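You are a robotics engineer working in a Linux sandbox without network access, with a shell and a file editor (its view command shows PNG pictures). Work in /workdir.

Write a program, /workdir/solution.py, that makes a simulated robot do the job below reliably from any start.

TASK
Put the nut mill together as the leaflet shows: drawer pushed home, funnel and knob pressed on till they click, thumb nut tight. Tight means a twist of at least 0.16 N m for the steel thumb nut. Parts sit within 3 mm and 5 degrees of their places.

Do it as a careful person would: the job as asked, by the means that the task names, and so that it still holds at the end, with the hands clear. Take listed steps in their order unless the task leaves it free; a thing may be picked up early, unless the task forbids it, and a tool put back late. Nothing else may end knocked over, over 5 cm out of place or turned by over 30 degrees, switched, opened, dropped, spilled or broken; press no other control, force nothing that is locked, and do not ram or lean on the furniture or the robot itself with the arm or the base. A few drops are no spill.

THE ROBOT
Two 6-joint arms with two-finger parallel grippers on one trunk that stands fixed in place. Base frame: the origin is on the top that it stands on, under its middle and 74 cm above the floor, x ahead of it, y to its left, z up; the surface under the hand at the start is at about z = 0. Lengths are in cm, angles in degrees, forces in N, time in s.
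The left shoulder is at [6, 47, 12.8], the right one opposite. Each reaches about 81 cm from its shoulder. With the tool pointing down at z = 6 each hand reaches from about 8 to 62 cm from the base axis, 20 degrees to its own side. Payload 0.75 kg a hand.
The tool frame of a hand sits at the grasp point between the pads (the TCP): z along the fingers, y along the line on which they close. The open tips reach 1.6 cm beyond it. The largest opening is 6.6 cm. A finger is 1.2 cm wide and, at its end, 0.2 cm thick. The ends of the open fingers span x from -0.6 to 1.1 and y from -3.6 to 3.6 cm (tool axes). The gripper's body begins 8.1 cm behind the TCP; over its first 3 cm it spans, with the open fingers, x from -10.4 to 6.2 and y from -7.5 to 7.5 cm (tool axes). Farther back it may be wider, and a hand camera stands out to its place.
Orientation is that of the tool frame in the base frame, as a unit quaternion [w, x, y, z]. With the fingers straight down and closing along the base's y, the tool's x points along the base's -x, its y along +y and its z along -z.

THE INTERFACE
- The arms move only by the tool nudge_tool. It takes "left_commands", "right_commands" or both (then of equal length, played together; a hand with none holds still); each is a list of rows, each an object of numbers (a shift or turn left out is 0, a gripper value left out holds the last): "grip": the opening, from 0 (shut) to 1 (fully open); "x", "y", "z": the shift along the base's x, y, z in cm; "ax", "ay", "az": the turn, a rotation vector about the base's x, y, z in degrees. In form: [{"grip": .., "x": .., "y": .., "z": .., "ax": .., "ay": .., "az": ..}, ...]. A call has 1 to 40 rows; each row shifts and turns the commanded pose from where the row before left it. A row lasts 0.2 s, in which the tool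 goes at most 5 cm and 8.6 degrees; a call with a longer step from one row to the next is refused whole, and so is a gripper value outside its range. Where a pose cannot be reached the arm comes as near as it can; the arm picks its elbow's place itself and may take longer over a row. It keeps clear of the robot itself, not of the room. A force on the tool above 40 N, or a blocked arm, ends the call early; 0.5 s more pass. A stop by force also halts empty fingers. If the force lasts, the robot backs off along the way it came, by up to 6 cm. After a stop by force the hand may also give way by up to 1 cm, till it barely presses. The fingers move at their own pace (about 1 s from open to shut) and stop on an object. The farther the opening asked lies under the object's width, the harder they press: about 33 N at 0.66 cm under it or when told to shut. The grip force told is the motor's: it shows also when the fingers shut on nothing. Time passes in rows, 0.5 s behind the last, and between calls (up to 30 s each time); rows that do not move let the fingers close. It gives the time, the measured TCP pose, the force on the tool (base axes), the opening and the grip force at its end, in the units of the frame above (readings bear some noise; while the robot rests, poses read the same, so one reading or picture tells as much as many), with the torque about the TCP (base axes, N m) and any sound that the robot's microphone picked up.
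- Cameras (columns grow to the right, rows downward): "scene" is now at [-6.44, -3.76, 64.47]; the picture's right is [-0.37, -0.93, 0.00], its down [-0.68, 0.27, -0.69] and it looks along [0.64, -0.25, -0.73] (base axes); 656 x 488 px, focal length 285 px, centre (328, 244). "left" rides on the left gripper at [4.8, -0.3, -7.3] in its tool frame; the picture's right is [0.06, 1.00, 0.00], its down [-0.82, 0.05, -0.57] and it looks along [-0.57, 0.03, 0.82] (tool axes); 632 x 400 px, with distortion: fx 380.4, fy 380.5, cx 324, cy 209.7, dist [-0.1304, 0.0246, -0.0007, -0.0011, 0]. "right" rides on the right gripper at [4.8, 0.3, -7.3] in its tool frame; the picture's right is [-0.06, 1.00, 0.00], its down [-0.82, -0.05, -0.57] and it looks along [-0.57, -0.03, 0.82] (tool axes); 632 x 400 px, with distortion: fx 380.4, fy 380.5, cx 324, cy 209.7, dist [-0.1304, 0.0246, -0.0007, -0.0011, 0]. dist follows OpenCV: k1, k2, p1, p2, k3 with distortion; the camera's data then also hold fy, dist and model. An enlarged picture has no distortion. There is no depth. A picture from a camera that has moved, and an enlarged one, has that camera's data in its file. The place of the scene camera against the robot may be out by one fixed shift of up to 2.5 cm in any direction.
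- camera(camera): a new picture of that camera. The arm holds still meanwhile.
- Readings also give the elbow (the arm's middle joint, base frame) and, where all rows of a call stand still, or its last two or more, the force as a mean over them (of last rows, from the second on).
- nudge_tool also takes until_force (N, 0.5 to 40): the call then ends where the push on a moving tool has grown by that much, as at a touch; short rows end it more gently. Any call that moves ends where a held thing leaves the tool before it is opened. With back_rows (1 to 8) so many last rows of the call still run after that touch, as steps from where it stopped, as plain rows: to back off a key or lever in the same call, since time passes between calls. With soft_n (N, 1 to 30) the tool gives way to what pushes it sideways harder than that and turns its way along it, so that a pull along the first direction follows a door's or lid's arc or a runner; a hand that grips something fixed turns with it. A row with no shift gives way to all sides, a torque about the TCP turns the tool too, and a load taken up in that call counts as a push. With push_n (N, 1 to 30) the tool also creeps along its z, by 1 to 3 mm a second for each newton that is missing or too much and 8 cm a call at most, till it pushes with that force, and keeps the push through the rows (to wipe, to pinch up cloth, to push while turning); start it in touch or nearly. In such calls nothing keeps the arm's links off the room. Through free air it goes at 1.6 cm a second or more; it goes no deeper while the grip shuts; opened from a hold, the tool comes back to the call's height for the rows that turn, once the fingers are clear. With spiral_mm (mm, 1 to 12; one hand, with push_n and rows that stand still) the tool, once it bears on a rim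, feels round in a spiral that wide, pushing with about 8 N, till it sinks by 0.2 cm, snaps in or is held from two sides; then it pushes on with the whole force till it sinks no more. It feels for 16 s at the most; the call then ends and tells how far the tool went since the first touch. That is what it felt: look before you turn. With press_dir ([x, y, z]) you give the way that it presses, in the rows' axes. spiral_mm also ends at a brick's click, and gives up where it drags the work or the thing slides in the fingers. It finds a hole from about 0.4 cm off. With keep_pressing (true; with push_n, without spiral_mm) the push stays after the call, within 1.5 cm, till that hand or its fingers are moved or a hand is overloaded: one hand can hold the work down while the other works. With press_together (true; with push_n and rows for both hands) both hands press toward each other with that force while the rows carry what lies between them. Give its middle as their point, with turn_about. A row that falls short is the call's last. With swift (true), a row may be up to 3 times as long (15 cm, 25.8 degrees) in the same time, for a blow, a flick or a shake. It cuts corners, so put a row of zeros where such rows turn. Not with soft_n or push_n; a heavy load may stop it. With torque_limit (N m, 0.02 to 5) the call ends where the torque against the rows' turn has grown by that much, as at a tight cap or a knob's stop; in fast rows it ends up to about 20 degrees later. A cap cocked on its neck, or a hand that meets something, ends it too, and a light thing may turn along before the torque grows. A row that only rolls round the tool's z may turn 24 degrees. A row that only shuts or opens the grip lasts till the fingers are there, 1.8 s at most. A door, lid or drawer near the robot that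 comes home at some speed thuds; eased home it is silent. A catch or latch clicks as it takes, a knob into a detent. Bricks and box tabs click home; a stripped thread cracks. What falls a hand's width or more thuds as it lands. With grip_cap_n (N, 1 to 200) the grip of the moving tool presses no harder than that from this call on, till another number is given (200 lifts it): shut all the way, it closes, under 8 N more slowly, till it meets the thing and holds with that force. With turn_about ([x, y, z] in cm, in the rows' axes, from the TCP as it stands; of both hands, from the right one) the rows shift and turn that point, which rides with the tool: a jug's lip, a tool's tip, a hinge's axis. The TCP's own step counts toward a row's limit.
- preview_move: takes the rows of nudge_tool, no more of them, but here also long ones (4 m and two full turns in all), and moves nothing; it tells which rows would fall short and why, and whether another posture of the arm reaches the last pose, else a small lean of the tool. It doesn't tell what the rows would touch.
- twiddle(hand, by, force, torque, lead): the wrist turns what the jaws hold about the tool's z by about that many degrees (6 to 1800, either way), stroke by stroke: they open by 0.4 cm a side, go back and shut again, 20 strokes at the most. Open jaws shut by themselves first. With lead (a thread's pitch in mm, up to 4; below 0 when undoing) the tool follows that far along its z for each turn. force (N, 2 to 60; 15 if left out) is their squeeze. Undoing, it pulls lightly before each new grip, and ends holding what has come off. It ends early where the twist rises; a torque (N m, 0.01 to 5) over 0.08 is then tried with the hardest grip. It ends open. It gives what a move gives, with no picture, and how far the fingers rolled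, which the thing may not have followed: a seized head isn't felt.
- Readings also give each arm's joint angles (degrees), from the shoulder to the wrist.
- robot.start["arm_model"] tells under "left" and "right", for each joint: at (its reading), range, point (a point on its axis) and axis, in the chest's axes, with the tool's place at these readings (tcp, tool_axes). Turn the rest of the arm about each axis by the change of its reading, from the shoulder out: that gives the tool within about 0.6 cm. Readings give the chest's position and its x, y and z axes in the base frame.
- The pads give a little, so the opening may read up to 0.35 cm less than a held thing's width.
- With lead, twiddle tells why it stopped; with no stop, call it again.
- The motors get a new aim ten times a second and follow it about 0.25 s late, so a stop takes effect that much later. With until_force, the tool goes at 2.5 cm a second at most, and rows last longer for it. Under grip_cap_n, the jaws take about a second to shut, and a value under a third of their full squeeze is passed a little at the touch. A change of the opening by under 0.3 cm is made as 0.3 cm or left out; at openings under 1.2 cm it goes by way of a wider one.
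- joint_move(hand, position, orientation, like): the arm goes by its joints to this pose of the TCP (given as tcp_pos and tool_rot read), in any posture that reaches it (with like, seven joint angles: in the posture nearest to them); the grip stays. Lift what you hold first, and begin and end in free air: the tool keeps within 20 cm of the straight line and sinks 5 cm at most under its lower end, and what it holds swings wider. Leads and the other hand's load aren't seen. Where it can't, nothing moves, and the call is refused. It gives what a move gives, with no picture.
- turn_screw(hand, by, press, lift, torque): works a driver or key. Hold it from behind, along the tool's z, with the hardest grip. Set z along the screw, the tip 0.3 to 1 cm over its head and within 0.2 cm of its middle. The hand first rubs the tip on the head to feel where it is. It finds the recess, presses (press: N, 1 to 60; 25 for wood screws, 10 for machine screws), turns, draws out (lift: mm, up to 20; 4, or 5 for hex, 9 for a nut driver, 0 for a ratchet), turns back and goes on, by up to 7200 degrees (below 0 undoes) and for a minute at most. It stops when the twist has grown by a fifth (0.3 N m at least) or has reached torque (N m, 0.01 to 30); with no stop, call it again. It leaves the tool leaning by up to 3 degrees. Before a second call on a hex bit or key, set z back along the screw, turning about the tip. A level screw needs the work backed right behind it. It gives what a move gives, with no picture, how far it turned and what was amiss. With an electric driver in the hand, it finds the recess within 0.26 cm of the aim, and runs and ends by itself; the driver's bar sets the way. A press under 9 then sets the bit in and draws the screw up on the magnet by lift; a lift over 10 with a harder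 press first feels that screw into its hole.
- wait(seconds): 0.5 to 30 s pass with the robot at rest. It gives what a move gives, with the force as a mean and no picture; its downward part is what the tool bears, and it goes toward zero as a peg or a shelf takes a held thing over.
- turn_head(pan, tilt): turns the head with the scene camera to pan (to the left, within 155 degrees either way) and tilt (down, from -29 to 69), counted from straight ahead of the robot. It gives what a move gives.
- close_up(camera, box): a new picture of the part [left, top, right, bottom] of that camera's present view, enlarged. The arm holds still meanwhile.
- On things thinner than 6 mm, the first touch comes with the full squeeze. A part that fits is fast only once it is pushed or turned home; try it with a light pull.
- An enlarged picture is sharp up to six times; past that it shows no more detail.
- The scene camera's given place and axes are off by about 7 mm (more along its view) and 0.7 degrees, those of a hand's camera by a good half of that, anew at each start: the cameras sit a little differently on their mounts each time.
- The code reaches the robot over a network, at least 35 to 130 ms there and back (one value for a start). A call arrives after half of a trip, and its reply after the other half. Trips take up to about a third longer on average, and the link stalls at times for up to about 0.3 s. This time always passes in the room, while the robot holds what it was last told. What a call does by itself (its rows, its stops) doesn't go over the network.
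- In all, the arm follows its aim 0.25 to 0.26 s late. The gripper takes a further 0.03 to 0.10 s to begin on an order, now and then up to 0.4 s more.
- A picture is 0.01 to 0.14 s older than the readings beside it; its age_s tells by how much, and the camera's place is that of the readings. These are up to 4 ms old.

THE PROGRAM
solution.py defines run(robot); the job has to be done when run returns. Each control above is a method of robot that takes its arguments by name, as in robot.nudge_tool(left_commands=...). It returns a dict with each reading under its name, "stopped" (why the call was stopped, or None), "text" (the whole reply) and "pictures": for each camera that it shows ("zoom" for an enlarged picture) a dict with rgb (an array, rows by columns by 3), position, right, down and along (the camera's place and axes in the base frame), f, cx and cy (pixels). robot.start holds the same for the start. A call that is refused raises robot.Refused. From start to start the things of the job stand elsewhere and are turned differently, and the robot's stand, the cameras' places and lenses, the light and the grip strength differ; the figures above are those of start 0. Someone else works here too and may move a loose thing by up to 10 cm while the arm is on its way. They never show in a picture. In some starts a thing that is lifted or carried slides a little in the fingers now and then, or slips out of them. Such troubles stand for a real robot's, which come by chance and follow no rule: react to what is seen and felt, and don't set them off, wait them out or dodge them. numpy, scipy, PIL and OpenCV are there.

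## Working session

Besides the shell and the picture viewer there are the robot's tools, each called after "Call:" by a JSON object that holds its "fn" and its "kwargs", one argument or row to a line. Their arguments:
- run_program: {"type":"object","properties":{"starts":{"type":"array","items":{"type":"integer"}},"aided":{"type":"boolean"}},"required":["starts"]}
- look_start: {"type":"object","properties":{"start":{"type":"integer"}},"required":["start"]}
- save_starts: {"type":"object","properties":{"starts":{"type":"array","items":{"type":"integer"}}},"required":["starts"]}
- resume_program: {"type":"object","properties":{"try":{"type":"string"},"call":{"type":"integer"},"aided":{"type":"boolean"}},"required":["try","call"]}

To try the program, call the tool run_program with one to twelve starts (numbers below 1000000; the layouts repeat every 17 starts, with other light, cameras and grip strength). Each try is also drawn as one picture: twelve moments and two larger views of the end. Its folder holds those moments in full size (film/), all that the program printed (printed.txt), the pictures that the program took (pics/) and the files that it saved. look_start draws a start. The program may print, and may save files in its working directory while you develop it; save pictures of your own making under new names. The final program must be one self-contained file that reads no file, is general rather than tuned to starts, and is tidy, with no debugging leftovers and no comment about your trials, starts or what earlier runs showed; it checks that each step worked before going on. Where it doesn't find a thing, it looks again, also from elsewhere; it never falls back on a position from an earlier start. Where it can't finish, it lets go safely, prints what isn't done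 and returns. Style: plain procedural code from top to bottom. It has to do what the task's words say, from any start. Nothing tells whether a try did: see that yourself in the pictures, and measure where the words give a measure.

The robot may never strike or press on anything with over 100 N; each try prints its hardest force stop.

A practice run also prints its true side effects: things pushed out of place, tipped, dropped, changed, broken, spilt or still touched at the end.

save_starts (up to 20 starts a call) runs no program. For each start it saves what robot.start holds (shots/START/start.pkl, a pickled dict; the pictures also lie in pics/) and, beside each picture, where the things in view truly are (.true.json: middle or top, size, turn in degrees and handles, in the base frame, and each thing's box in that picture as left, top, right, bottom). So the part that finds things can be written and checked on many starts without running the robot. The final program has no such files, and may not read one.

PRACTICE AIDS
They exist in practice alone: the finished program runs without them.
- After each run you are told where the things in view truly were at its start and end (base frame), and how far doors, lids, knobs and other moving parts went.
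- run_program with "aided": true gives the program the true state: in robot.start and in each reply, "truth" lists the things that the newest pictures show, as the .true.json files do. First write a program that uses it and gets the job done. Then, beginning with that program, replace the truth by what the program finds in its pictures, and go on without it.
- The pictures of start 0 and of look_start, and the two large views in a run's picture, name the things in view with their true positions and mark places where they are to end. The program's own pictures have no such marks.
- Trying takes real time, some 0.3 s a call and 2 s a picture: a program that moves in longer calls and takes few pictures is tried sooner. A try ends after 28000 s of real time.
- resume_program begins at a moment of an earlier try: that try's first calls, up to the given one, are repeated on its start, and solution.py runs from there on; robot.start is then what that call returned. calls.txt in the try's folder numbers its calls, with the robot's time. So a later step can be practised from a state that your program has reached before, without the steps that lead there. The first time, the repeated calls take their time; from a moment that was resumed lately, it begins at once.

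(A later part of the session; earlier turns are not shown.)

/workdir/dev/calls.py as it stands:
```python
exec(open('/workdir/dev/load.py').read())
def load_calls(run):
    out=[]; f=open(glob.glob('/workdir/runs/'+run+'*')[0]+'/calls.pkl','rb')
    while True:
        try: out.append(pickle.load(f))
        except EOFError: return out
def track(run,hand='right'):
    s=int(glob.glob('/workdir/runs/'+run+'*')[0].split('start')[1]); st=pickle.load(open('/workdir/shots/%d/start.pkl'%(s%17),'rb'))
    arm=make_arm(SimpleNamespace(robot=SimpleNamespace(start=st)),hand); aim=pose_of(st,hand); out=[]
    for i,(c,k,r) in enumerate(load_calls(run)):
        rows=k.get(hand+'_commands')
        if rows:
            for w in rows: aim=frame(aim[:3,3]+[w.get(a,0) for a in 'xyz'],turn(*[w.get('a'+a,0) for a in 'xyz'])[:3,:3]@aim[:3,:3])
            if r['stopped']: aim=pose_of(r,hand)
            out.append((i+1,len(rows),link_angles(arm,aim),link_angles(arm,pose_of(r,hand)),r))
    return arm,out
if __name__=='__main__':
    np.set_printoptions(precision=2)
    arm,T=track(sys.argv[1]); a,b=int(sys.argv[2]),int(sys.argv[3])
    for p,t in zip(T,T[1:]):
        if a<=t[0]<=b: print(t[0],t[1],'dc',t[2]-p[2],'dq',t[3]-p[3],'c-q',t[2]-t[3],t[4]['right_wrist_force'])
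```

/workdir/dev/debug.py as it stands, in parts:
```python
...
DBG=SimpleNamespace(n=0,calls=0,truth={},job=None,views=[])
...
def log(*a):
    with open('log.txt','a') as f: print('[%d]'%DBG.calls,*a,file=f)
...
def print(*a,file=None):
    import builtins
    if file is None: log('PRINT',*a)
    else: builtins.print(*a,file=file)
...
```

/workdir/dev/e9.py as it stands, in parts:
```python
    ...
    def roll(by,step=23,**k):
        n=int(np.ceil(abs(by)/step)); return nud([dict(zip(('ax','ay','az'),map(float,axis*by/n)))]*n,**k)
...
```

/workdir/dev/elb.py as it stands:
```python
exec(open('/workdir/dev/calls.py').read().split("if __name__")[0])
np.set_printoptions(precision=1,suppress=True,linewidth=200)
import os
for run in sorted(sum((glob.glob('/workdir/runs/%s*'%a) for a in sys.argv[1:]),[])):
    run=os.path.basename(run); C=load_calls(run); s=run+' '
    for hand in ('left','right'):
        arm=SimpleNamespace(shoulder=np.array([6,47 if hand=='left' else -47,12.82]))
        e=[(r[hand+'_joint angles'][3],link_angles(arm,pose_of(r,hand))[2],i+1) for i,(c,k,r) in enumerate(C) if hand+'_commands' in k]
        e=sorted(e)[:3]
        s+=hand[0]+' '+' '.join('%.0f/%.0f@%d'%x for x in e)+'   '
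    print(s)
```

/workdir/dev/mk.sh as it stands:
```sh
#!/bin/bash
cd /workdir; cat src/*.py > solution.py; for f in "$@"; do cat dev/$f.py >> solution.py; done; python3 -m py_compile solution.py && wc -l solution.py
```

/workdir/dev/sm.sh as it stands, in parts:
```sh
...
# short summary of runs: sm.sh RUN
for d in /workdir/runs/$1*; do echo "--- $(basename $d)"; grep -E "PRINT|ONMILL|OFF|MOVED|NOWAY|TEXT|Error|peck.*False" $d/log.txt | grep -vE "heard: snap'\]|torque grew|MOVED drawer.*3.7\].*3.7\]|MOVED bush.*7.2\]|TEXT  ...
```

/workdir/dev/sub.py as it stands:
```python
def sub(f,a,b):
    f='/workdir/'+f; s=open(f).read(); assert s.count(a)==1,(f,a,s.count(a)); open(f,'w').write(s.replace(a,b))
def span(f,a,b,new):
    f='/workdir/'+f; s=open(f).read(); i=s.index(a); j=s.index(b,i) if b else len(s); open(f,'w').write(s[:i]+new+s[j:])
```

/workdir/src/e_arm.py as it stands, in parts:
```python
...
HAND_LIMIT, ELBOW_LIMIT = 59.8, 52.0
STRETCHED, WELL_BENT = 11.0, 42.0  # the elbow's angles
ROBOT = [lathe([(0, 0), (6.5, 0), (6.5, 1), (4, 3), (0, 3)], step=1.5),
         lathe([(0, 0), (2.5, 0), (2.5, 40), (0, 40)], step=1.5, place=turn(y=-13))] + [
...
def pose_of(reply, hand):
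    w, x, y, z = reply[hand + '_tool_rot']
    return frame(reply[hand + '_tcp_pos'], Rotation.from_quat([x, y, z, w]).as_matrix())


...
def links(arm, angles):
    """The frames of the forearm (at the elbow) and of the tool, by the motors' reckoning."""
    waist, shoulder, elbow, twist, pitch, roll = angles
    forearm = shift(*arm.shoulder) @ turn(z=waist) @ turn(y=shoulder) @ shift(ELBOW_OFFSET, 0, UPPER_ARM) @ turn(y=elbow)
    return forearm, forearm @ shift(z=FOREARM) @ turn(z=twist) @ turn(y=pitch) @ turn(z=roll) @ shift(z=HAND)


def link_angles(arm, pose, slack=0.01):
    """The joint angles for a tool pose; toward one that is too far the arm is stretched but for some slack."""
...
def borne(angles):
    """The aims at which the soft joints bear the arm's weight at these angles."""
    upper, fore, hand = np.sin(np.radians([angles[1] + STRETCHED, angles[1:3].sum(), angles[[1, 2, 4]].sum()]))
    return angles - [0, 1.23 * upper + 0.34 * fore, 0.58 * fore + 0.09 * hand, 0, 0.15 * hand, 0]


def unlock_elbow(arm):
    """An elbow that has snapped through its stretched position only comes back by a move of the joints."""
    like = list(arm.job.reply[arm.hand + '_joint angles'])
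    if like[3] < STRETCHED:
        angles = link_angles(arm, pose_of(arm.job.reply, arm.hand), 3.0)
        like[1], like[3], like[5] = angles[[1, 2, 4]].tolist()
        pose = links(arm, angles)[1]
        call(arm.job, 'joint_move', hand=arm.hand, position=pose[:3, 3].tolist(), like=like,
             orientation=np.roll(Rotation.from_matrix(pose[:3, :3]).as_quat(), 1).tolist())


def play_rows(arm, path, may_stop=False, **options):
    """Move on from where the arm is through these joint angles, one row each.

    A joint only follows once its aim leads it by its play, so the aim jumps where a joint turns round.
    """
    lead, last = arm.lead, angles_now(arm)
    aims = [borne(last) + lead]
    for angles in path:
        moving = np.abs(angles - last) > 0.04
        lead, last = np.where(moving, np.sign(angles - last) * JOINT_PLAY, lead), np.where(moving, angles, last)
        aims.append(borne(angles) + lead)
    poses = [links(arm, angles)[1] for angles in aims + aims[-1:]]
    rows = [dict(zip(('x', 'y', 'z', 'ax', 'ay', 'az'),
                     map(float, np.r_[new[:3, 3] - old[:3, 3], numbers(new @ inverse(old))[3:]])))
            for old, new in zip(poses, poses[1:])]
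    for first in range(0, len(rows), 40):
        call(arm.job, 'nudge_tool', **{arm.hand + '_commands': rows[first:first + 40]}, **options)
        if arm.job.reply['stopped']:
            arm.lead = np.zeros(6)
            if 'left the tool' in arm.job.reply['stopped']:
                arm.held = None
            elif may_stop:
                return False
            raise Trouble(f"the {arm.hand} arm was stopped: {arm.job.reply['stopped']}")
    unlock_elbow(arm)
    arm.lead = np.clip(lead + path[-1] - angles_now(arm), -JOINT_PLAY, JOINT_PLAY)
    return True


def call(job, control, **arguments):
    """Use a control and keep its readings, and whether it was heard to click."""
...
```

```bash
cd /workdir && cut -c1-260 runs/037_*/log.txt
```

```text
[0] EXP [86.0, 50.4, 0.0, 2.0, -14.0, 113.8, 40.4] [14.23, -7.7, 26.67]
[1] EXP unlocked [86.0, 51.1, 0.0, 1.9, -14.1, 115.8, 40.1] [14.16, -7.18, 25.95]
[2] nudge_tool TEXT stopped in row 31 (left hand): the arm was blocked; the commanded pose is now the measured one ['stopped in row 31 (left hand): the arm was blocked; the commanded pose is now the measured one']
```

```bash
cd /workdir && cat > dev/e14.py <<'E'

def run(robot):
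    job=SimpleNamespace(robot=robot,reply=robot.start,clicks=0,left=None,right=None); DBG.job=None
    arm=SimpleNamespace(job=job,hand='left',shoulder=np.array([6,47,12.82]),lead=np.zeros(6),held=None); job.left=job.right=arm; job.place={}
    log('EXP',job.reply['left_joint angles'],job.reply['left_tcp_pos'])
    for slack in (3,6,10):
        like=list(job.reply['left_joint angles'])
        angles = link_angles(arm, pose_of(arm.job.reply, arm.hand), slack)
        like[1], like[3], like[5] = angles[[1, 2, 4]].tolist()
        pose = links(arm, angles)[1]
        log(like,pose[:3,3])
        try:
            r=call(arm.job, 'joint_move', hand=arm.hand, position=pose[:3, 3].tolist(), like=like, orientation=np.roll(Rotation.from_matrix(pose[:3, :3]).as_quat(), 1).tolist())
            log(r['text'].replace('\n',' | ')[:500])
        except Trouble as e: log(e)
        r=call(job,'wait',seconds=2); log(job.reply['left_joint angles'],job.reply['left_tcp_pos'])
E
dev/mk.sh debug hooks e14
```

```text
2406 solution.py
```

Call:
{"fn": "resume_program", "kwargs": {
  "try": "033_start24",
  "call": 63,
  "aided": true
}}

```text
start 24: the program ran to its end; ended at 151 s after 6 calls; force stops 0; side effects: none; picture: runs/038_start24/film.png
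truly, at the start (base frame, cm): red mill body middle [28.8, -19.7, 9.2], turned -97.0 degrees; wooden mill drawer middle [16.5, 6.7, 2.3], turned -116.0 degrees; toothed ring middle [38.2, -5.1, 1.5], turned -91.0 degrees; brass bush middle [40.7, 1.4, 0.5], turned -5.0 degrees; grinding cone middle [42.6, 10.0, 4.3], turned 33.0 degrees; iron crank middle [30.5, -50.0, 1.1], turned -105.0 degrees; black washer middle [27.1, -35.0, 0.4], turned 88.0 degrees; cream feed funnel middle [42.7, -41.1, 3.2], turned -82.0 degrees; wooden crank knob middle [12.0, -31.4, 1.6], turned 161.0 degrees; steel thumb nut middle [16.0, -7.6, 0.8], turned -100.0 degrees; long sleeve middle [46.0, 46.5, 5.6], turned 90.0 degrees; steel spout middle [38.7, 42.7, 2.0], turned 90.0 degrees; hopper middle [44.5, 33.0, 3.9], turned 90.0 degrees; long sleeve middle [46.0, 64.5, 5.6], turned 90.0 degrees; peg board middle [46.0, 55.5, 1.5], turned -90.0 degrees; leaflet middle [61.9, 55.5, 13.3], turned -90.0 degrees
truly, at the end (base frame, cm): red mill body middle [28.8, -19.7, 9.2], turned -97.0 degrees; wooden mill drawer middle [16.5, 6.7, 2.3], turned -116.0 degrees; toothed ring middle [38.2, -5.1, 1.5], turned -91.0 degrees; brass bush middle [40.7, 1.4, 0.5], turned -5.0 degrees; grinding cone middle [42.6, 10.0, 4.3], turned 33.0 degrees; iron crank middle [30.5, -50.0, 1.1], turned -105.0 degrees; black washer middle [27.1, -35.0, 0.4], turned 88.0 degrees; cream feed funnel middle [42.7, -41.1, 3.2], turned -82.0 degrees; wooden crank knob middle [12.0, -31.4, 1.6], turned 161.0 degrees; steel thumb nut middle [16.0, -7.6, 0.8], turned -100.0 degrees; green hopper lid middle [29.5, 23.0, 1.6], turned 90.0 degrees
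```

```bash
cd /workdir && cut -c1-560 runs/038_*/log.txt; python3 -c "
import pickle
s=pickle.load(open('shots/0/start.pkl','rb')); print(s['arm_model']['left'])"
```

```text
[0] EXP [86.0, 50.4, 0.0, 2.0, -14.0, 113.8, 40.4] [14.23, -7.7, 26.67]
[0] [86.0, 27.94557009254439, 0.0, 47.44106906915558, -14.0, 91.43278335952057, 40.4] [14.068 -5.345 25.143]
[1] time: 140.8 | left_tcp_pos: [14.16, -7.18, 25.95] | left_tool_rot: [0.137, 0.326, 0.934, -0.04] | left_wrist_force: [1.1, -9.8, 8.3] | left_moment: [-0.27, 0.02, -0.1] | left_gripper_width: 6.59 | left_grip_force: 0.0 | left_joint angles: [86.0, 51.1, 0.0, 1.9, -14.1, 115.8, 40.1] | left_elbow: [7.9, 20.01, 27.02] | right_tcp_pos: [31.26, -47.03, 33.62] | right_tool_rot: [0.008, 0.003, 1.0, -0.007] | right_wrist_force: [1.1, 0.9, 0.3] | right_moment: [-0.01, -0.01, 0.01] | right_gripper_width: 6
[2] [86.0, 51.1, 0.0, 1.8, -14.1, 115.8, 40.1] [14.16, -7.18, 25.94]
[2] [86.0, 21.025381181413337, 0.0, 62.659144748925804, -14.1, 85.91912939576154, 40.1] [13.817 -2.266 22.826]
[3] time: 144.6 | left_tcp_pos: [14.03, -6.6, 25.32] | left_tool_rot: [0.127, 0.325, 0.937, -0.02] | left_wrist_force: [0.6, -7.9, 7.5] | left_moment: [-0.25, -0.05, -0.09] | left_gripper_width: 6.59 | left_grip_force: 0.0 | left_joint angles: [86.0, 51.6, 0.0, 1.8, -14.1, 117.9, 40.1] | left_elbow: [7.9, 19.82, 26.79] | right_tcp_pos: [31.26, -47.03, 33.62] | right_tool_rot: [0.008, 0.003, 1.0, -0.007] | right_wrist_force: [0.3, 0.8, 1.3] | right_moment: [-0.03, 0.04, -0.05] | right_gripper_width: 
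[4] [86.0, 51.7, 0.0, 1.7, -14.1, 117.9, 40.1] [14.04, -6.6, 25.3]
[4] [86.0, 13.972879194743907, 0.0, 78.01087969975933, -14.1, 80.28963085501223, 40.1] [13.465  1.701 20.146]
[5] time: 148.4 | left_tcp_pos: [14.01, -6.03, 24.5] | left_tool_rot: [0.115, 0.324, 0.939, 0.001] | left_wrist_force: [-0.4, -7.4, 6.3] | left_moment: [-0.28, -0.05, -0.1] | left_gripper_width: 6.59 | left_grip_force: 0.1 | left_joint angles: [85.9, 52.5, 0.0, 1.7, -14.1, 120.0, 40.1] | left_elbow: [7.89, 19.69, 26.41] | right_tcp_pos: [31.25, -47.03, 33.62] | right_tool_rot: [0.008, 0.004, 1.0, -0.007] | right_wrist_force: [1.1, 0.3, 0.6] | right_moment: [-0.03, -0.01, -0.03] | right_gripper_width
[6] [85.9, 52.5, 0.0, 1.6, -14.1, 120.1, 40.1] [14.02, -6.03, 24.47]
{'at': [54.02, 27.75, 0.0, 49.25, -0.04, 104.0, 53.67], 'range': [[-175.0, 175.0], [-104.0, 70.0], [0.0, 0.0], [2.0, 178.0], [-175.0, 175.0], [-105.0, 126.0], [-175.0, 175.0]], 'point': [[6.0, 47.0, -4.8], [6.0, 47.0, 0.0], [6.0, 47.0, 0.0], [17.3, 31.43, 23.78], [28.75, 15.66, 28.28], [34.48, 7.78, 30.53], [34.38, 7.93, 20.06]], 'axis': [[0.0, 0.0, -1.0], [0.8092, 0.5875, 0.0], [0.0, 0.0, 0.0], [0.8092, 0.5875, 0.0], [-0.5725, 0.7885, -0.2249], [0.8091, 0.5877, 0.0007], [0.0097, -0.0145, 0.9998]], 'slides': [False, False, False, False, False, False, False], 'tcp': [34.29, 8.07, 10.56], 'tool_axes': [[-0.9999, 0.005, 0.009], [0.0051, 0.9999, 0.0145], [-0.0089, 0.0145, -0.9999]]}
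```

```bash
cd /workdir && python3 - <<'E'
exec(open('dev/sub.py').read())
f='src/e_arm.py'
span(f,"def unlock_elbow(arm):","def play_rows","")
sub(f,"    unlock_elbow(arm)\n","")
sub('src/j_main.py',"    unlock_elbow(arm)\n","")
sub(f,"STRETCHED, WELL_BENT = 11.0, 42.0  # the elbow's angles\n","WELL_BENT = 42.0  # an elbow that is nearly straight may snap through and lock\n")
sub(f,"angles[1] + STRETCHED","angles[1] + 11")
E
sed -i 's/|TEXT None.\*out of reach//' dev/sm.sh; cat dev/sm.sh; dev/mk.sh debug hooks
```

```text
#!/bin/bash
# short summary of runs: sm.sh RUN
for d in /workdir/runs/$1*; do echo "--- $(basename $d)"; grep -E "PRINT|ONMILL|OFF|MOVED|NOWAY|TEXT|Error|peck.*False" $d/log.txt | grep -vE "heard: snap'\]|torque grew|MOVED drawer.*3.7\].*3.7\]|MOVED bush.*7.2\]|TEXT stopped.*left the tool" | sed 's/  */ /g; s/the \(right\|left\) arm was stopped: stopped//; s/; the commanded pose is now the measured one//' | cut -c1-150 | uniq -f1 -c | sed 's/^ *1 //'; grep "SEAT knob" $d/log.txt | tail -1 | cut -c1-120; done
2377 solution.py
```

Call:
{"fn": "run_program", "kwargs": {
  "starts": [24,32,38,39,40,41,42,43,44,45,46,47],
  "aided": true
}}

```text
start 24: the program ran to its end; ended at 1023 s after 624 calls; force stops 0; side effects: none; picture: runs/039_start24/film.png
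truly, at the start (base frame, cm): red mill body middle [28.8, -19.7, 9.2], turned -97.0 degrees; wooden mill drawer middle [16.5, 6.7, 2.3], turned -116.0 degrees; toothed ring middle [38.2, -5.1, 1.5], turned -91.0 degrees; brass bush middle [40.7, 1.4, 0.5], turned -5.0 degrees; grinding cone middle [42.6, 10.0, 4.3], turned 33.0 degrees; iron crank middle [30.5, -50.0, 1.1], turned -105.0 degrees; black washer middle [27.1, -35.0, 0.4], turned 88.0 degrees; cream feed funnel middle [42.7, -41.1, 3.2], turned -82.0 degrees; wooden crank knob middle [12.0, -31.4, 1.6], turned 161.0 degrees; steel thumb nut middle [16.0, -7.6, 0.8], turned -100.0 degrees; long sleeve middle [46.0, 46.5, 5.6], turned 90.0 degrees; steel spout middle [38.7, 42.7, 2.0], turned 90.0 degrees; hopper middle [44.5, 33.0, 3.9], turned 90.0 degrees; long sleeve middle [46.0, 64.5, 5.6], turned 90.0 degrees; peg board middle [46.0, 55.5, 1.5], turned -90.0 degrees; leaflet middle [61.9, 55.5, 13.3], turned -90.0 degrees
truly, at the end (base frame, cm): red mill body middle [28.8, -19.7, 9.2], turned -97.0 degrees; wooden mill drawer middle [30.7, -19.9, 3.7], turned -97.0 degrees; toothed ring middle [32.6, -20.2, 9.0], turned -97.0 degrees; brass bush middle [32.6, -20.2, 7.2], turned -14.0 degrees; grinding cone middle [32.7, -20.2, 12.0], turned -7.0 degrees; iron crank middle [32.2, -24.3, 15.8], turned -97.0 degrees; black washer middle [32.7, -20.2, 16.8], turned -143.0 degrees; cream feed funnel middle [32.7, -20.2, 10.7], turned -72.0 degrees; wooden crank knob middle [31.6, -28.8, 16.9], turned 104.0 degrees; steel thumb nut middle [32.7, -20.2, 18.0], turned -123.0 degrees; long sleeve middle [46.0, 46.5, 5.6], turned 90.0 degrees; steel spout middle [38.7, 42.7, 2.0], turned 90.0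 degrees; filler base middle [27.5, 55.5, 8.7], turned -90.0 degrees; green portion slide middle [29.5, 35.3, 1.6], turned 0.0 degrees; hopper middle [44.5, 33.0, 3.9], turned 90.0 degrees; long sleeve middle [46.0, 64.5, 5.6], turned 90.0 degrees

start 32: the program ran to its end; ended at 1126 s after 682 calls; force stops 0; side effects: none; picture: runs/039_start32/film.png
truly, at the start (base frame, cm): red mill body middle [29.7, -17.0, 9.2], turned -90.0 degrees; wooden mill drawer middle [25.1, 1.7, 2.3], turned -118.0 degrees; toothed ring middle [45.7, -5.2, 1.5], turned 92.0 degrees; brass bush middle [41.3, 19.7, 0.5], turned -163.0 degrees; grinding cone middle [38.0, 11.8, 4.3], turned 161.0 degrees; iron crank middle [28.7, -36.7, 1.1], turned 79.0 degrees; black washer middle [46.4, -14.5, 0.4], turned -157.0 degrees; cream feed funnel middle [43.8, -33.1, 3.2], turned 94.0 degrees; wooden crank knob middle [11.4, -27.7, 1.6], turned -52.0 degrees; steel thumb nut middle [37.1, -45.1, 0.8], turned 131.0 degrees; long sleeve middle [46.0, 46.5, 5.6], turned 90.0 degrees; steel spout middle [38.7, 42.7, 2.0], turned 90.0 degrees; hopper middle [44.5, 33.0, 3.9], turned 90.0 degrees; peg board middle [46.0, 55.5, 1.5], turned -90.0 degrees; long sleeve middle [46.0, 64.5, 5.6], turned 90.0 degrees; green portion slide middle [29.5, 35.3, 1.6], turned 0.0 degrees
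truly, at the end (base frame, cm): red mill body middle [29.7, -17.0, 9.2], turned -90.0 degrees; wooden mill drawer middle [31.6, -17.0, 3.7], turned -90.0 degrees; toothed ring middle [33.5, -17.0, 9.0], turned 90.0 degrees; grinding cone middle [33.6, -17.0, 12.0], turned 90.0 degrees; iron crank middle [33.6, -21.1, 15.8], turned -90.0 degrees; black washer middle [33.6, -17.0, 16.8], turned -162.0 degrees; cream feed funnel middle [33.6, -17.0, 10.7], turned 138.0 degrees; wooden crank knob middle [33.7, -25.6, 16.9], turned -105.0 degrees; steel thumb nut middle [33.6, -17.0, 18.0], turned 172.0 degrees; long sleeve middle [46.0, 46.5, 5.6], turned 90.0 degrees; steel spout middle [38.7, 42.7, 2.0], turned 90.0 degrees; filler base middle [27.5, 55.5, 8.7], turned -90.0 degrees; green portion slide middle [29.5, 35.3, 1.6], turned 0.0 degrees; hopper middle [44.5, 33.0, 3.9], turned 90.0 degrees; peg board middle [46.0, 55.5, 1.5], turned -90.0 degrees; leaflet middle [61.9, 55.5, 13.3], turned -90.0 degrees

start 38: the program ran to its end; ended at 1047 s after 668 calls; force stops 0; side effects: none; picture: runs/039_start38/film.png
truly, at the start (base frame, cm): red mill body middle [33.5, -15.9, 9.2], turned -88.0 degrees; wooden mill drawer middle [29.6, -0.5, 2.3], turned -90.0 degrees; toothed ring middle [44.5, -0.1, 1.5], turned 130.0 degrees; brass bush middle [33.0, 8.3, 0.5], turned -160.0 degrees; grinding cone middle [43.5, 13.2, 4.3], turned -122.0 degrees; iron crank middle [37.4, -48.8, 1.1], turned 1.0 degrees; black washer middle [46.2, -29.2, 0.4], turned 152.0 degrees; cream feed funnel middle [34.6, -37.3, 3.2], turned 106.0 degrees; wooden crank knob middle [13.3, -32.3, 1.6], turned -89.0 degrees; steel thumb nut middle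 [18.2, -27.5, 0.8], turned 20.0 degrees; long sleeve middle [46.0, 46.5, 5.6], turned 90.0 degrees; steel spout middle [38.7, 42.7, 2.0], turned 90.0 degrees; hopper middle [44.5, 33.0, 3.9], turned 90.0 degrees; long sleeve middle [46.0, 64.5, 5.6], turned 90.0 degrees; peg board middle [46.0, 55.5, 1.5], turned -90.0 degrees; leaflet middle [61.8, 55.5, 13.3], turned -90.0 degrees
truly, at the end (base frame, cm): red mill body middle [33.5, -15.9, 9.2], turned -88.0 degrees; wooden mill drawer middle [35.4, -16.0, 3.7], turned -88.0 degrees; toothed ring middle [37.4, -15.9, 9.0], turned 91.0 degrees; brass bush middle [37.4, -15.8, 7.2], turned 136.0 degrees; grinding cone middle [37.4, -15.8, 12.0], turned -178.0 degrees; iron crank middle [37.5, -19.9, 15.8], turned -88.0 degrees; black washer middle [37.4, -15.9, 16.8], turned -93.0 degrees; cream feed funnel middle [37.4, -15.8, 10.7], turned 123.0 degrees; wooden crank knob middle [37.7, -24.5, 16.9], turned -119.0 degrees; steel thumb nut middle [37.4, -15.8, 18.0], turned 0.0 degrees; long sleeve middle [46.0, 46.5, 5.6], turned 90.0 degrees; steel spout middle [38.7, 42.7, 2.0], turned 90.0 degrees; filler base middle [27.5, 55.5, 8.7], turned -90.0 degrees; green portion slide middle [29.5, 35.3, 1.6], turned 0.0 degrees; hopper middle [44.5, 33.0, 3.9], turned 90.0 degrees; peg board middle [46.0, 55.5, 1.5], turned -90.0 degrees

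start 39: the program ran to its end; ended at 1152 s after 704 calls; force stops 0; side effects: none; picture: runs/039_start39/film.png
truly, at the start (base frame, cm): red mill body middle [30.8, -16.1, 9.2], turned -88.0 degrees; wooden mill drawer middle [35.7, 0.6, 2.3], turned -94.0 degrees; toothed ring middle [22.4, 12.1, 1.5], turned 11.0 degrees; brass bush middle [46.0, -0.1, 0.5], turned -173.0 degrees; grinding cone middle [35.4, 11.2, 4.3], turned 16.0 degrees; iron crank middle [34.4, -51.3, 1.1], turned 162.0 degrees; black washer middle [9.6, -25.9, 0.4], turned 43.0 degrees; cream feed funnel middle [38.9, -39.8, 3.2], turned 99.0 degrees; wooden crank knob middle [25.6, -35.6, 1.6], turned -14.0 degrees; steel thumb nut middle [24.9, -28.0, 0.8], turned 144.0 degrees; green hopper lid middle [29.5, 23.0, 1.6], turned 90.0 degrees; hopper middle [44.5, 33.0, 3.9], turned 90.0 degrees; green portion slide middle [29.5, 35.3, 1.6], turned 0.0 degrees; leaflet middle [61.9, -17.7, 13.3], turned -90.0 degrees
truly, at the end (base frame, cm): red mill body middle [30.8, -16.1, 9.2], turned -88.0 degrees; wooden mill drawer middle [32.8, -16.0, 3.7], turned -88.0 degrees; toothed ring middle [34.8, -16.0, 9.0], turned 91.0 degrees; grinding cone middle [34.8, -16.0, 12.0], turned -178.0 degrees; iron crank middle [34.9, -20.1, 15.8], turned -88.0 degrees; black washer middle [34.8, -16.0, 16.8], turned 7.0 degrees; cream feed funnel middle [34.7, -16.0, 10.7], turned 121.0 degrees; wooden crank knob middle [35.0, -24.6, 16.9], turned -26.0 degrees; steel thumb nut middle [34.7, -16.0, 18.0], turned 106.0 degrees; long sleeve middle [46.0, 46.5, 5.6], turned 90.0 degrees; steel spout middle [38.7, 42.7, 2.0], turned 90.0 degrees; filler base middle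 [27.5, 55.5, 8.7], turned -90.0 degrees; green portion slide middle [29.5, 35.3, 1.6], turned 0.0 degrees; hopper middle [44.5, 33.0, 3.9], turned 90.0 degrees; long sleeve middle [46.0, 64.5, 5.6], turned 90.0 degrees; peg board middle [46.0, 55.5, 1.5], turned -90.0 degrees

start 40: the program ran to its end; ended at 1035 s after 641 calls; force stops 0; side effects: none; picture: runs/039_start40/film.png
truly, at the start (base frame, cm): red mill body middle [26.6, -17.6, 9.2], turned -94.0 degrees; wooden mill drawer middle [20.2, -0.1, 2.3], turned 87.0 degrees; toothed ring middle [37.7, -0.6, 1.5], turned -41.0 degrees; brass bush middle [43.2, -16.5, 0.5], turned -1.0 degrees; grinding cone middle [30.2, 10.0, 4.3], turned 104.0 degrees; iron crank middle [20.8, -39.1, 1.1], turned 161.0 degrees; black washer middle [12.5, -31.0, 0.4], turned -46.0 degrees; cream feed funnel middle [36.0, -38.5, 3.2], turned 71.0 degrees; wooden crank knob middle [6.7, -21.9, 1.6], turned 51.0 degrees; steel thumb nut middle [23.8, -32.1, 0.8], turned -74.0 degrees; long sleeve middle [41.0, 46.5, 5.6], turned 90.0 degrees; steel spout middle [33.7, 42.7, 2.0], turned 90.0 degrees; hopper middle [39.5, 33.0, 3.9], turned 90.0 degrees; peg board middle [41.0, 55.5, 1.5], turned -90.0 degrees; leaflet middle [56.9, 55.5, 13.3], turned -90.0 degrees; long sleeve middle [41.0, 64.5, 5.6], turned 90.0 degrees
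truly, at the end (base frame, cm): red mill body middle [26.6, -17.6, 9.2], turned -94.0 degrees; wooden mill drawer middle [28.6, -17.8, 3.7], turned -94.0 degrees; toothed ring middle [30.5, -17.9, 9.0], turned -94.0 degrees; brass bush middle [30.5, -17.9, 7.2], turned -22.0 degrees; grinding cone middle [30.5, -17.9, 12.0], turned -93.0 degrees; iron crank middle [30.3, -22.0, 15.8], turned -93.0 degrees; black washer middle [30.5, -18.0, 16.8], turned -79.0 degrees; cream feed funnel middle [30.5, -17.9, 10.7], turned 81.0 degrees; wooden crank knob middle [30.0, -26.5, 16.9], turned -12.0 degrees; steel thumb nut middle [30.5, -17.9, 18.0], turned -33.0 degrees; long sleeve middle [41.0, 46.5, 5.6], turned 90.0 degrees; steel spout middle [33.7, 42.7, 2.0], turned 90.0 degrees; hopper middle [39.5, 33.0, 3.9], turned 90.0 degrees; green portion slide middle [24.5, 35.3, 1.6], turned 0.0 degrees; filler base middle [22.5, 55.5, 8.7], turned -90.0 degrees; peg board middle [41.0, 55.5, 1.5], turned -90.0 degrees

start 41: the program ran to its end; ended at 994 s after 630 calls; force stops 0; side effects: none; picture: runs/039_start41/film.png
truly, at the start (base frame, cm): red mill body middle [28.8, -19.7, 9.2], turned -97.0 degrees; wooden mill drawer middle [16.5, 6.7, 2.3], turned -116.0 degrees; toothed ring middle [38.2, -5.1, 1.5], turned -91.0 degrees; brass bush middle [40.7, 1.4, 0.5], turned -5.0 degrees; grinding cone middle [42.6, 10.0, 4.3], turned 33.0 degrees; iron crank middle [30.5, -50.0, 1.1], turned -105.0 degrees; black washer middle [27.1, -35.0, 0.4], turned 88.0 degrees; cream feed funnel middle [42.7, -41.1, 3.2], turned -82.0 degrees; wooden crank knob middle [12.0, -31.4, 1.6], turned 161.0 degrees; steel thumb nut middle [16.0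, -7.6, 0.8], turned -100.0 degrees; long sleeve middle [46.0, 46.5, 5.6], turned 90.0 degrees; steel spout middle [38.7, 42.7, 2.0], turned 90.0 degrees; hopper middle [44.5, 33.0, 3.9], turned 90.0 degrees; peg board middle [46.0, 55.5, 1.5], turned -90.0 degrees; long sleeve middle [46.0, 64.5, 5.6], turned 90.0 degrees; green portion slide middle [29.5, 35.3, 1.6], turned 0.0 degrees
truly, at the end (base frame, cm): red mill body middle [28.8, -19.7, 9.2], turned -97.0 degrees; wooden mill drawer middle [30.7, -19.9, 3.7], turned -97.0 degrees; toothed ring middle [32.6, -20.2, 9.0], turned -97.0 degrees; brass bush middle [32.7, -20.2, 7.2], turned -14.0 degrees; grinding cone middle [32.6, -20.2, 12.0], turned -6.0 degrees; iron crank middle [32.1, -24.3, 15.8], turned -96.0 degrees; black washer middle [32.6, -20.2, 16.8], turned 130.0 degrees; cream feed funnel middle [32.7, -20.2, 10.7], turned -74.0 degrees; wooden crank knob middle [31.6, -28.8, 16.9], turned 103.0 degrees; steel thumb nut middle [32.7, -20.2, 18.0], turned -127.0 degrees; long sleeve middle [46.0, 46.5, 5.6], turned 90.0 degrees; steel spout middle [38.7, 42.7, 2.0], turned 90.0 degrees; filler base middle [27.5, 55.5, 8.7], turned -90.0 degrees; green portion slide middle [29.5, 35.3, 1.6], turned 0.0 degrees; hopper middle [44.5, 33.0, 3.9], turned 90.0 degrees; peg board middle [46.0, 55.5, 1.5], turned -90.0 degrees

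start 42: the program ran to its end; ended at 1027 s after 639 calls; force stops 0; side effects: none; picture: runs/039_start42/film.png
truly, at the start (base frame, cm): red mill body middle [28.8, -13.3, 9.2], turned -87.0 degrees; wooden mill drawer middle [16.2, 4.5, 2.3], turned 95.0 degrees; toothed ring middle [32.1, 1.0, 1.5], turned 83.0 degrees; brass bush middle [16.4, 14.5, 0.5], turned 53.0 degrees; grinding cone middle [30.2, 9.4, 4.3], turned 39.0 degrees; iron crank middle [27.1, -28.8, 1.1], turned -90.0 degrees; black washer middle [25.2, -40.2, 0.4], turned 157.0 degrees; cream feed funnel middle [38.5, -35.8, 3.2], turned 111.0 degrees; wooden crank knob middle [9.7, -15.4, 1.6], turned 137.0 degrees; steel thumb nut middle [8.1, -31.3, 0.8], turned 116.0 degrees; green hopper lid middle [24.5, 23.0, 1.6], turned 90.0 degrees; leaflet middle [56.9, -17.0, 13.3], turned -90.0 degrees; hopper middle [39.5, 33.0, 3.9], turned 90.0 degrees; green portion slide middle [24.5, 35.3, 1.6], turned 0.0 degrees
truly, at the end (base frame, cm): red mill body middle [28.8, -13.3, 9.2], turned -87.0 degrees; wooden mill drawer middle [30.7, -13.3, 3.7], turned -87.0 degrees; toothed ring middle [32.7, -13.2, 9.0], turned 93.0 degrees; grinding cone middle [32.7, -13.2, 12.0], turned 2.0 degrees; iron crank middle [32.9, -17.3, 15.8], turned -88.0 degrees; black washer middle [32.7, -13.2, 16.8], turned -168.0 degrees; cream feed funnel middle [32.7, -13.2, 10.7], turned 110.0 degrees; wooden crank knob middle [33.0, -21.8, 16.9], turned 110.0 degrees; steel thumb nut middle [32.7, -13.2, 18.0], turned 75.0 degrees; long sleeve middle [41.0, 46.5, 5.6], turned 90.0 degrees; steel spout middle [33.7, 42.7, 2.0], turned 90.0 degrees; hopper middle [39.5, 33.0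, 3.9], turned 90.0 degrees; long sleeve middle [41.0, 64.5, 5.6], turned 90.0 degrees; green portion slide middle [24.5, 35.3, 1.6], turned 0.0 degrees; filler base middle [22.5, 55.5, 8.7], turned -90.0 degrees; peg board middle [41.0, 55.5, 1.5], turned -90.0 degrees

start 43: the program ran to its end; ended at 1076 s after 653 calls; force stops 0; side effects: none; picture: runs/039_start43/film.png
truly, at the start (base frame, cm): red mill body middle [34.4, -21.2, 9.2], turned -99.0 degrees; wooden mill drawer middle [28.5, 0.4, 2.3], turned 46.0 degrees; toothed ring middle [44.7, -5.1, 1.5], turned -103.0 degrees; brass bush middle [15.6, -13.6, 0.5], turned -22.0 degrees; grinding cone middle [41.1, 10.5, 4.3], turned -83.0 degrees; iron crank middle [29.8, -37.3, 1.1], turned -9.0 degrees; black washer middle [19.6, -12.5, 0.4], turned -86.0 degrees; cream feed funnel middle [43.0, -39.7, 3.2], turned 92.0 degrees; wooden crank knob middle [18.1, -32.8, 1.6], turned -126.0 degrees; steel thumb nut middle [18.2, -26.6, 0.8], turned -147.0 degrees; long sleeve middle [46.0, 41.5, 5.6], turned 90.0 degrees; long sleeve middle [46.0, 59.5, 5.6], turned 90.0 degrees; steel spout middle [38.7, 37.7, 2.0], turned 90.0 degrees; peg board middle [46.0, 50.5, 1.5], turned -90.0 degrees; leaflet middle [61.9, 50.5, 13.3], turned -90.0 degrees; filler base middle [27.5, 50.5, 8.7], turned -90.0 degrees
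truly, at the end (base frame, cm): red mill body middle [34.4, -21.2, 9.2], turned -99.0 degrees; wooden mill drawer middle [36.4, -21.5, 3.7], turned -99.0 degrees; toothed ring middle [38.3, -21.8, 9.0], turned 82.0 degrees; grinding cone middle [38.3, -21.8, 12.0], turned 171.0 degrees; iron crank middle [37.7, -25.9, 15.8], turned -99.0 degrees; black washer middle [38.3, -21.8, 16.8], turned -140.0 degrees; cream feed funnel middle [38.3, -21.8, 10.7], turned 97.0 degrees; wooden crank knob middle [37.1, -30.4, 16.9], turned -141.0 degrees; steel thumb nut middle [38.3, -21.8, 18.0], turned -153.0 degrees; long sleeve middle [46.0, 41.5, 5.6], turned 90.0 degrees; filler base middle [27.5, 50.5, 8.7], turned -90.0 degrees; steel spout middle [38.7, 37.7, 2.0], turned 90.0 degrees; long sleeve middle [46.0, 59.5, 5.6], turned 90.0 degrees; green portion slide middle [29.5, 30.3, 1.6], turned 0.0 degrees; peg board middle [46.0, 50.5, 1.5], turned -90.0 degrees; hopper middle [44.5, 28.0, 3.9], turned 90.0 degrees

start 44: the program ran to its end; ended at 1267 s after 834 calls; force stops 1, the hardest at 42 N; side effects: none; picture: runs/039_start44/film.png
truly, at the start (base frame, cm): red mill body middle [31.4, -18.1, 9.2], turned -91.0 degrees; wooden mill drawer middle [21.8, 6.4, 2.3], turned -27.0 degrees; toothed ring middle [42.6, 14.2, 1.5], turned 177.0 degrees; brass bush middle [45.9, -18.4, 0.5], turned 56.0 degrees; grinding cone middle [37.3, -5.0, 4.3], turned 0.0 degrees; iron crank middle [46.8, -47.4, 1.1], turned -71.0 degrees; black washer middle [21.7, -50.0, 0.4], turned 48.0 degrees; cream feed funnel middle [44.6, -33.3, 3.2], turned 90.0 degrees; wooden crank knob middle [27.5, -43.2, 1.6], turned 78.0 degrees; steel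 thumb nut middle [33.1, -34.7, 0.8], turned -26.0 degrees; long sleeve middle [46.0, 46.5, 5.6], turned 90.0 degrees; steel spout middle [38.7, 42.7, 2.0], turned 90.0 degrees; filler base middle [27.5, 55.5, 8.7], turned -90.0 degrees; green portion slide middle [29.5, 35.3, 1.6], turned 0.0 degrees; hopper middle [44.5, 33.0, 3.9], turned 90.0 degrees; long sleeve middle [46.0, 64.5, 5.6], turned 90.0 degrees
truly, at the end (base frame, cm): red mill body middle [31.4, -18.1, 9.2], turned -91.0 degrees; wooden mill drawer middle [33.3, -18.3, 3.7], turned -91.0 degrees; toothed ring middle [35.3, -18.2, 9.0], turned 89.0 degrees; brass bush middle [35.3, -18.2, 7.2], turned -11.0 degrees; grinding cone middle [35.3, -18.2, 12.0], turned 0.0 degrees; iron crank middle [35.4, -22.3, 15.8], turned -90.0 degrees; black washer middle [35.4, -18.2, 16.8], turned 101.0 degrees; cream feed funnel middle [35.3, -18.2, 10.7], turned 142.0 degrees; wooden crank knob middle [35.4, -26.8, 16.9], turned 129.0 degrees; steel thumb nut middle [35.3, -18.2, 18.0], turned 60.0 degrees; long sleeve middle [46.0, 46.5, 5.6], turned 90.0 degrees; steel spout middle [38.7, 42.7, 2.0], turned 90.0 degrees; filler base middle [27.5, 55.5, 8.7], turned -90.0 degrees; green portion slide middle [29.5, 35.3, 1.6], turned 0.0 degrees; hopper middle [44.5, 33.0, 3.9], turned 90.0 degrees; peg board middle [46.0, 55.5, 1.5], turned -90.0 degrees

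start 45: the program ran to its end; ended at 1081 s after 672 calls; force stops 0; side effects: none; picture: runs/039_start45/film.png
truly, at the start (base frame, cm): red mill body middle [31.3, -10.2, 9.2], turned -77.0 degrees; wooden mill drawer middle [20.3, 9.6, 2.3], turned -99.0 degrees; toothed ring middle [46.9, 9.3, 1.5], turned -10.0 degrees; brass bush middle [47.0, -10.2, 0.5], turned -85.0 degrees; grinding cone middle [39.4, 9.3, 4.3], turned 45.0 degrees; iron crank middle [29.1, -31.7, 1.1], turned 28.0 degrees; black washer middle [25.1, -40.5, 0.4], turned -119.0 degrees; cream feed funnel middle [44.4, -31.0, 3.2], turned 91.0 degrees; wooden crank knob middle [18.5, -29.9, 1.6], turned -22.0 degrees; steel thumb nut middle [44.5, -42.3, 0.8], turned -38.0 degrees; green hopper lid middle [29.5, 23.0, 1.6], turned 90.0 degrees; hopper middle [44.5, 33.0, 3.9], turned 90.0 degrees; leaflet middle [61.9, -17.0, 13.3], turned -90.0 degrees; green portion slide middle [29.5, 35.3, 1.6], turned 0.0 degrees
truly, at the end (base frame, cm): red mill body middle [31.3, -10.2, 9.2], turned -77.0 degrees; wooden mill drawer middle [33.3, -9.8, 3.7], turned -77.0 degrees; toothed ring middle [35.1, -9.4, 9.0], turned -77.0 degrees; brass bush middle [35.2, -9.4, 7.2], turned -85.0 degrees; grinding cone middle [35.2, -9.3, 12.0], turned -77.0 degrees; iron crank middle [36.1, -13.3, 15.8], turned -77.0 degrees; black washer middle [35.2, -9.4, 16.8], turned -90.0 degrees; cream feed funnel middle [35.2, -9.3, 10.7], turned 121.0 degrees; wooden crank knob middle [37.1, -17.8, 16.9], turned -40.0 degrees; steel thumb nut middle [35.2, -9.3, 18.0], turned 13.0 degrees; long sleeve middle [46.0, 46.5, 5.6], turned 90.0 degrees; steel spout middle [38.7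, 42.7, 2.0], turned 90.0 degrees; filler base middle [27.5, 55.5, 8.7], turned -90.0 degrees; green portion slide middle [29.5, 35.3, 1.6], turned 0.0 degrees; hopper middle [44.5, 33.0, 3.9], turned 90.0 degrees; peg board middle [46.0, 55.5, 1.5], turned -90.0 degrees

start 46: the program ran to its end; ended at 2046 s after 1229 calls; force stops 0; side effects: none; picture: runs/039_start46/film.png
truly, at the start (base frame, cm): red mill body middle [33.2, -18.1, 9.2], turned -89.0 degrees; wooden mill drawer middle [21.2, 2.2, 2.3], turned -173.0 degrees; toothed ring middle [43.6, -3.0, 1.5], turned -95.0 degrees; brass bush middle [37.6, 11.0, 0.5], turned 136.0 degrees; grinding cone middle [43.9, 18.0, 4.3], turned 19.0 degrees; iron crank middle [47.7, -46.7, 1.1], turned -175.0 degrees; black washer middle [48.4, -12.9, 0.4], turned -111.0 degrees; cream feed funnel middle [42.0, -35.8, 3.2], turned 82.0 degrees; wooden crank knob middle [48.1, -22.0, 1.6], turned -130.0 degrees; steel thumb nut middle [14.0, -35.0, 0.8], turned 77.0 degrees; leaflet middle [61.9, -17.0, 13.3], turned -90.0 degrees; green hopper lid middle [29.5, 23.0, 1.6], turned 90.0 degrees; hopper middle [44.5, 33.0, 3.9], turned 90.0 degrees; green portion slide middle [29.5, 35.3, 1.6], turned 0.0 degrees; steel spout middle [38.7, 42.7, 2.0], turned 90.0 degrees
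truly, at the end (base frame, cm): red mill body middle [33.2, -18.1, 9.2], turned -89.0 degrees; wooden mill drawer middle [35.1, -18.1, 3.7], turned -89.0 degrees; toothed ring middle [37.0, -18.0, 9.0], turned -89.0 degrees; grinding cone middle [37.0, -18.0, 12.0], turned -89.0 degrees; iron crank middle [37.1, -22.1, 15.8], turned -89.0 degrees; black washer middle [37.1, -18.0, 16.8], turned 118.0 degrees; cream feed funnel middle [37.1, -18.0, 10.7], turned 76.0 degrees; wooden crank knob middle [37.1, -26.6, 16.9], turned -143.0 degrees; steel thumb nut middle [37.1, -18.0, 18.0], turned 165.0 degrees; long sleeve middle [46.0, 46.5, 5.6], turned 90.0 degrees; steel spout middle [38.7, 42.7, 2.0], turned 90.0 degrees; filler base middle [27.5, 55.5, 8.7], turned -90.0 degrees; green portion slide middle [29.5, 35.3, 1.6], turned 0.0 degrees; hopper middle [44.5, 33.0, 3.9], turned 90.0 degrees; long sleeve middle [46.0, 64.5, 5.6], turned 90.0 degrees; peg board middle [46.0, 55.5, 1.5], turned -90.0 degrees

start 47: the program ran to its end; ended at 1079 s after 660 calls; force stops 0; side effects: none; picture: runs/039_start47/film.png
truly, at the start (base frame, cm): red mill body middle [32.1, -17.0, 9.2], turned -90.0 degrees; wooden mill drawer middle [31.1, -1.7, 2.3], turned -84.0 degrees; toothed ring middle [44.0, -3.7, 1.5], turned -84.0 degrees; brass bush middle [18.6, 3.1, 0.5], turned -56.0 degrees; grinding cone middle [25.5, 9.2, 4.3], turned -131.0 degrees; iron crank middle [26.0, -36.7, 1.1], turned 138.0 degrees; black washer middle [13.3, -10.0, 0.4], turned -127.0 degrees; cream feed funnel middle [42.1, -35.1, 3.2], turned 2.0 degrees; wooden crank knob middle [7.0, -20.0, 1.6], turned 151.0 degrees; steel thumb nut middle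 [47.3, -21.8, 0.8], turned 125.0 degrees; long sleeve middle [46.0, 46.5, 5.6], turned 90.0 degrees; steel spout middle [38.7, 42.7, 2.0], turned 90.0 degrees; hopper middle [44.5, 33.0, 3.9], turned 90.0 degrees; long sleeve middle [46.0, 64.5, 5.6], turned 90.0 degrees; peg board middle [46.0, 55.5, 1.5], turned -90.0 degrees; leaflet middle [61.9, 55.5, 13.3], turned -90.0 degrees
truly, at the end (base frame, cm): red mill body middle [32.1, -17.0, 9.2], turned -90.0 degrees; wooden mill drawer middle [34.1, -17.1, 3.7], turned -90.0 degrees; toothed ring middle [36.0, -17.0, 9.0], turned -91.0 degrees; grinding cone middle [36.0, -17.0, 12.0], turned 180.0 degrees; iron crank middle [36.0, -21.1, 15.8], turned -90.0 degrees; black washer middle [36.0, -17.0, 16.8], turned -157.0 degrees; cream feed funnel middle [36.0, -17.0, 10.7], turned -1.0 degrees; wooden crank knob middle [35.9, -25.6, 16.9], turned 78.0 degrees; steel thumb nut middle [36.0, -17.0, 18.0], turned 5.0 degrees; long sleeve middle [46.0, 46.5, 5.6], turned 90.0 degrees; steel spout middle [38.7, 42.7, 2.0], turned 90.0 degrees; filler base middle [27.5, 55.5, 8.7], turned -90.0 degrees; green portion slide middle [29.5, 35.3, 1.6], turned 0.0 degrees; hopper middle [44.5, 33.0, 3.9], turned 90.0 degrees; peg board middle [46.0, 55.5, 1.5], turned -90.0 degrees; leaflet middle [61.9, 55.5, 13.3], turned -90.0 degrees
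```

```bash
cd /workdir && dev/sm.sh 039; python3 dev/elb.py 039
```

```text
--- 039_start24
[624] PRINT The nut mill is assembled.
[624] SEAT knob -0.13 sup 0.98 0.01 -0.08 -0.08 -0.89 0.12 39.80 true ('0.11 -0.01 -0.21 -159.00', 4) o 82
--- 039_start32
[604] nudge_tool TEXT None ["right hand out of reach, approached as far as the arm can: row 1 (row 1: the arm can't take that pose from this posture; 
[682] PRINT The nut mill is assembled.
[682] SEAT knob 0.03 sup 0.92 -0.02 0.01 -0.00 -0.55 -0.27 39.11 true ('0.02 0.10 -0.21 -15.00', 4) o 87
--- 039_start38
[185] MOVED bush [15.2, -8.6, 0.5] [19.2, -2.8, 0.5] tilt 0
[191] PRINT Trying again: the bush is not in the hand.
[668] PRINT The nut mill is assembled.
[668] SEAT knob 0.07 sup 0.94 -0.01 0.06 -0.03 -0.05 0.41 59.77 true ('0.16 -0.00 -0.21 -31.00', 4) o 90
--- 039_start39
[161] MOVED bush [15.3, -0.1, 0.5] [22.6, 2.4, 0.5] tilt 0
[167] PRINT Trying again: the bush is not in the hand.
[231] PRINT Trying again:  in row 6 (left hand): the held thing left the tool.
[279] PRINT Trying again:  in row 6 (right hand): the held thing left the tool.
[704] PRINT The nut mill is assembled.
[704] SEAT knob -0.06 sup 0.98 0.02 -0.00 -0.10 -0.60 0.05 80.28 true ('0.06 0.00 -0.21 62.00', 4) o 102
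--- 039_start40
      3 [254] PRINT Trying again: the cone needs another hold.
[641] PRINT The nut mill is assembled.
[641] SEAT knob -0.08 sup 1.0 0.06 0.21 -0.21 -0.53 0.85 41.92 true ('0.06 0.11 -0.21 82.00', 4) o 82
--- 039_start41
[131] MOVED ring [38.2, -5.1, 1.5] [45.5, -7.7, 1.5] tilt 0
[191] PRINT Trying again: the ring is not where it was.
[630] PRINT The nut mill is assembled.
[630] SEAT knob -0.13 sup 0.93 0.00 -0.03 -0.06 -0.23 -0.22 40.32 true ('0.11 -0.01 -0.21 -160.00', 4) o 88
--- 039_start42
[76] PRINT Trying again:  in row 6 (right hand): the held thing left the tool.
[639] PRINT The nut mill is assembled.
[639] SEAT knob -0.05 sup 0.97 0.02 -0.01 -0.10 -0.34 0.40 60.19 true ('0.13 -0.15 -0.21 -163.00', 4) o 90
--- 039_start43
[653] PRINT The nut mill is assembled.
[653] SEAT knob -0.11 sup 0.96 -0.04 0.09 -0.03 0.28 -0.56 80.26 true ('0.08 0.21 -0.21 -42.00', 4) o 82
--- 039_start44
[200] peck bush False 11.59
[214] peck bush False 11.72
[230] peck bush False 11.71
[239] peck bush False 11.73
[257] peck bush False 11.72
[409] MOVED cone [35.2, -18.2, 12.0] [35.3, -18.2, 15.1] tilt 1
[510] nudge_tool TEXT stopped in row 2 (right hand): the force on the tool passed its limit at 42 N (the readings are from after the stop) ['stopped i
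[510] PRINT Trying again:  in row 2 (right hand): the force on the tool passed its limit at 42 N (the readings are from after the stop).
[546] peck washer False 2.13
[555] peck washer False 2.09
[570] peck washer False 2.13
[577] peck washer False 2.12
      2 [585] peck washer False 2.10
[609] peck washer False 2.13
[620] peck washer False 2.11
      2 [659] peck nut False 1.33
[683] peck nut False 1.27
[690] peck nut False 1.30
[834] PRINT The nut mill is assembled.
[834] SEAT knob -0.05 sup 0.93 0.01 0.18 -0.00 -0.93 0.16 140.74 true ('0.05 0.25 -0.21 -140.00', 4) o 94
--- 039_start45
[49] OFF ring -0.00 0.19 -0.23 0.00 0.00 -31.12
[241] PRINT Trying again: the ring needs another hold.
[672] PRINT The nut mill is assembled.
[672] SEAT knob -0.03 sup 0.87 -0.03 -0.01 0.03 -1.19 0.28 60.25 true ('0.13 0.04 -0.21 37.00', 4) o 86
--- 039_start46
[48] OFF crank -0.03 -0.03 0.00 0.00 0.00 -89.35
[83] PRINT Trying again:  in row 6 (right hand): the held thing left the tool.
[415] peck funnel False 2.63
[420] peck funnel False 2.61
[485] PRINT Trying again: the fingers met something on their way to the crank.
[533] peck crank False 1.28
[542] peck crank False 1.27
[631] PRINT Trying again:  in row 7 (right hand): the held thing left the tool.
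[644] OFF nut -2.71 -9.37 -4.52 46.63 -173.86 -0.00
[654] MOVED nut [15.7, -6.6, 6.9] [25.5, -6.8, 0.8] tilt 180
[665] MOVED nut [15.7, -9.2, 1.5] [15.6, -8.7, 1.5] tilt 90
[704] PRINT Trying again:  in row 1 (right hand): the held thing left the tool.
      2 [829] PRINT Trying again: the nut is out of reach.
[976] PRINT Trying again:  in row 6 (right hand): the held thing left the tool.
[1229] PRINT The nut mill is assembled.
[1229] SEAT knob -0.02 sup 0.97 0.03 -0.02 -0.12 -0.12 0.32 80.19 true ('-0.01 -0.15 -0.21 -54.00', 4) o 182
--- 039_start47
[101] MOVED nut [47.3, -21.8, 0.8] [45.1, -27.7, 0.8] tilt 0
[107] PRINT Trying again: the nut is not in the hand.
[127] NOWAY relay nut 0.6
[660] PRINT The nut mill is assembled.
[660] SEAT knob -0.04 sup 1.0 0.08 0.01 -0.16 -0.72 0.02 20.24 true ('0.02 -0.10 -0.21 168.00', 4) o 86
039_start24 l 46/46@60 48/47@65 52/52@62   r 51/51@18 51/51@24 53/53@22   
039_start32 l 43/43@61 46/46@60 48/48@63   r 35/35@261 37/38@239 38/38@242   
039_start38 l 44/44@62 45/45@61 47/47@170   r 43/43@82 44/44@20 46/46@22   
039_start39 l 29/29@371 30/31@1 34/34@354   r 31/31@81 38/38@72 39/39@70   
039_start40 l 45/45@61 48/48@60 64/63@63   r 30/30@274 34/34@226 36/36@213   
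039_start41 l 44/44@61 46/46@66 50/50@60   r 41/41@216 42/42@208 42/42@210   
039_start42 l 33/34@1 43/43@65 43/43@2   r 32/32@327 43/44@319 44/44@317   
039_start43 l 53/53@291 54/54@55 54/54@57   r 32/33@237 38/38@221 38/38@218   
039_start44 l 45/45@60 50/50@59 52/53@62   r 47/47@20 47/47@21 47/47@18   
039_start45 l 28/28@1 44/44@2 46/46@240   r 40/40@129 40/40@127 40/40@136   
039_start46 l 38/38@225 39/39@223 39/39@226   r 36/36@289 37/37@283 37/37@281   
039_start47 l 46/46@65 48/48@63 53/53@62   r 35/36@281 36/37@268 36/37@267   
```

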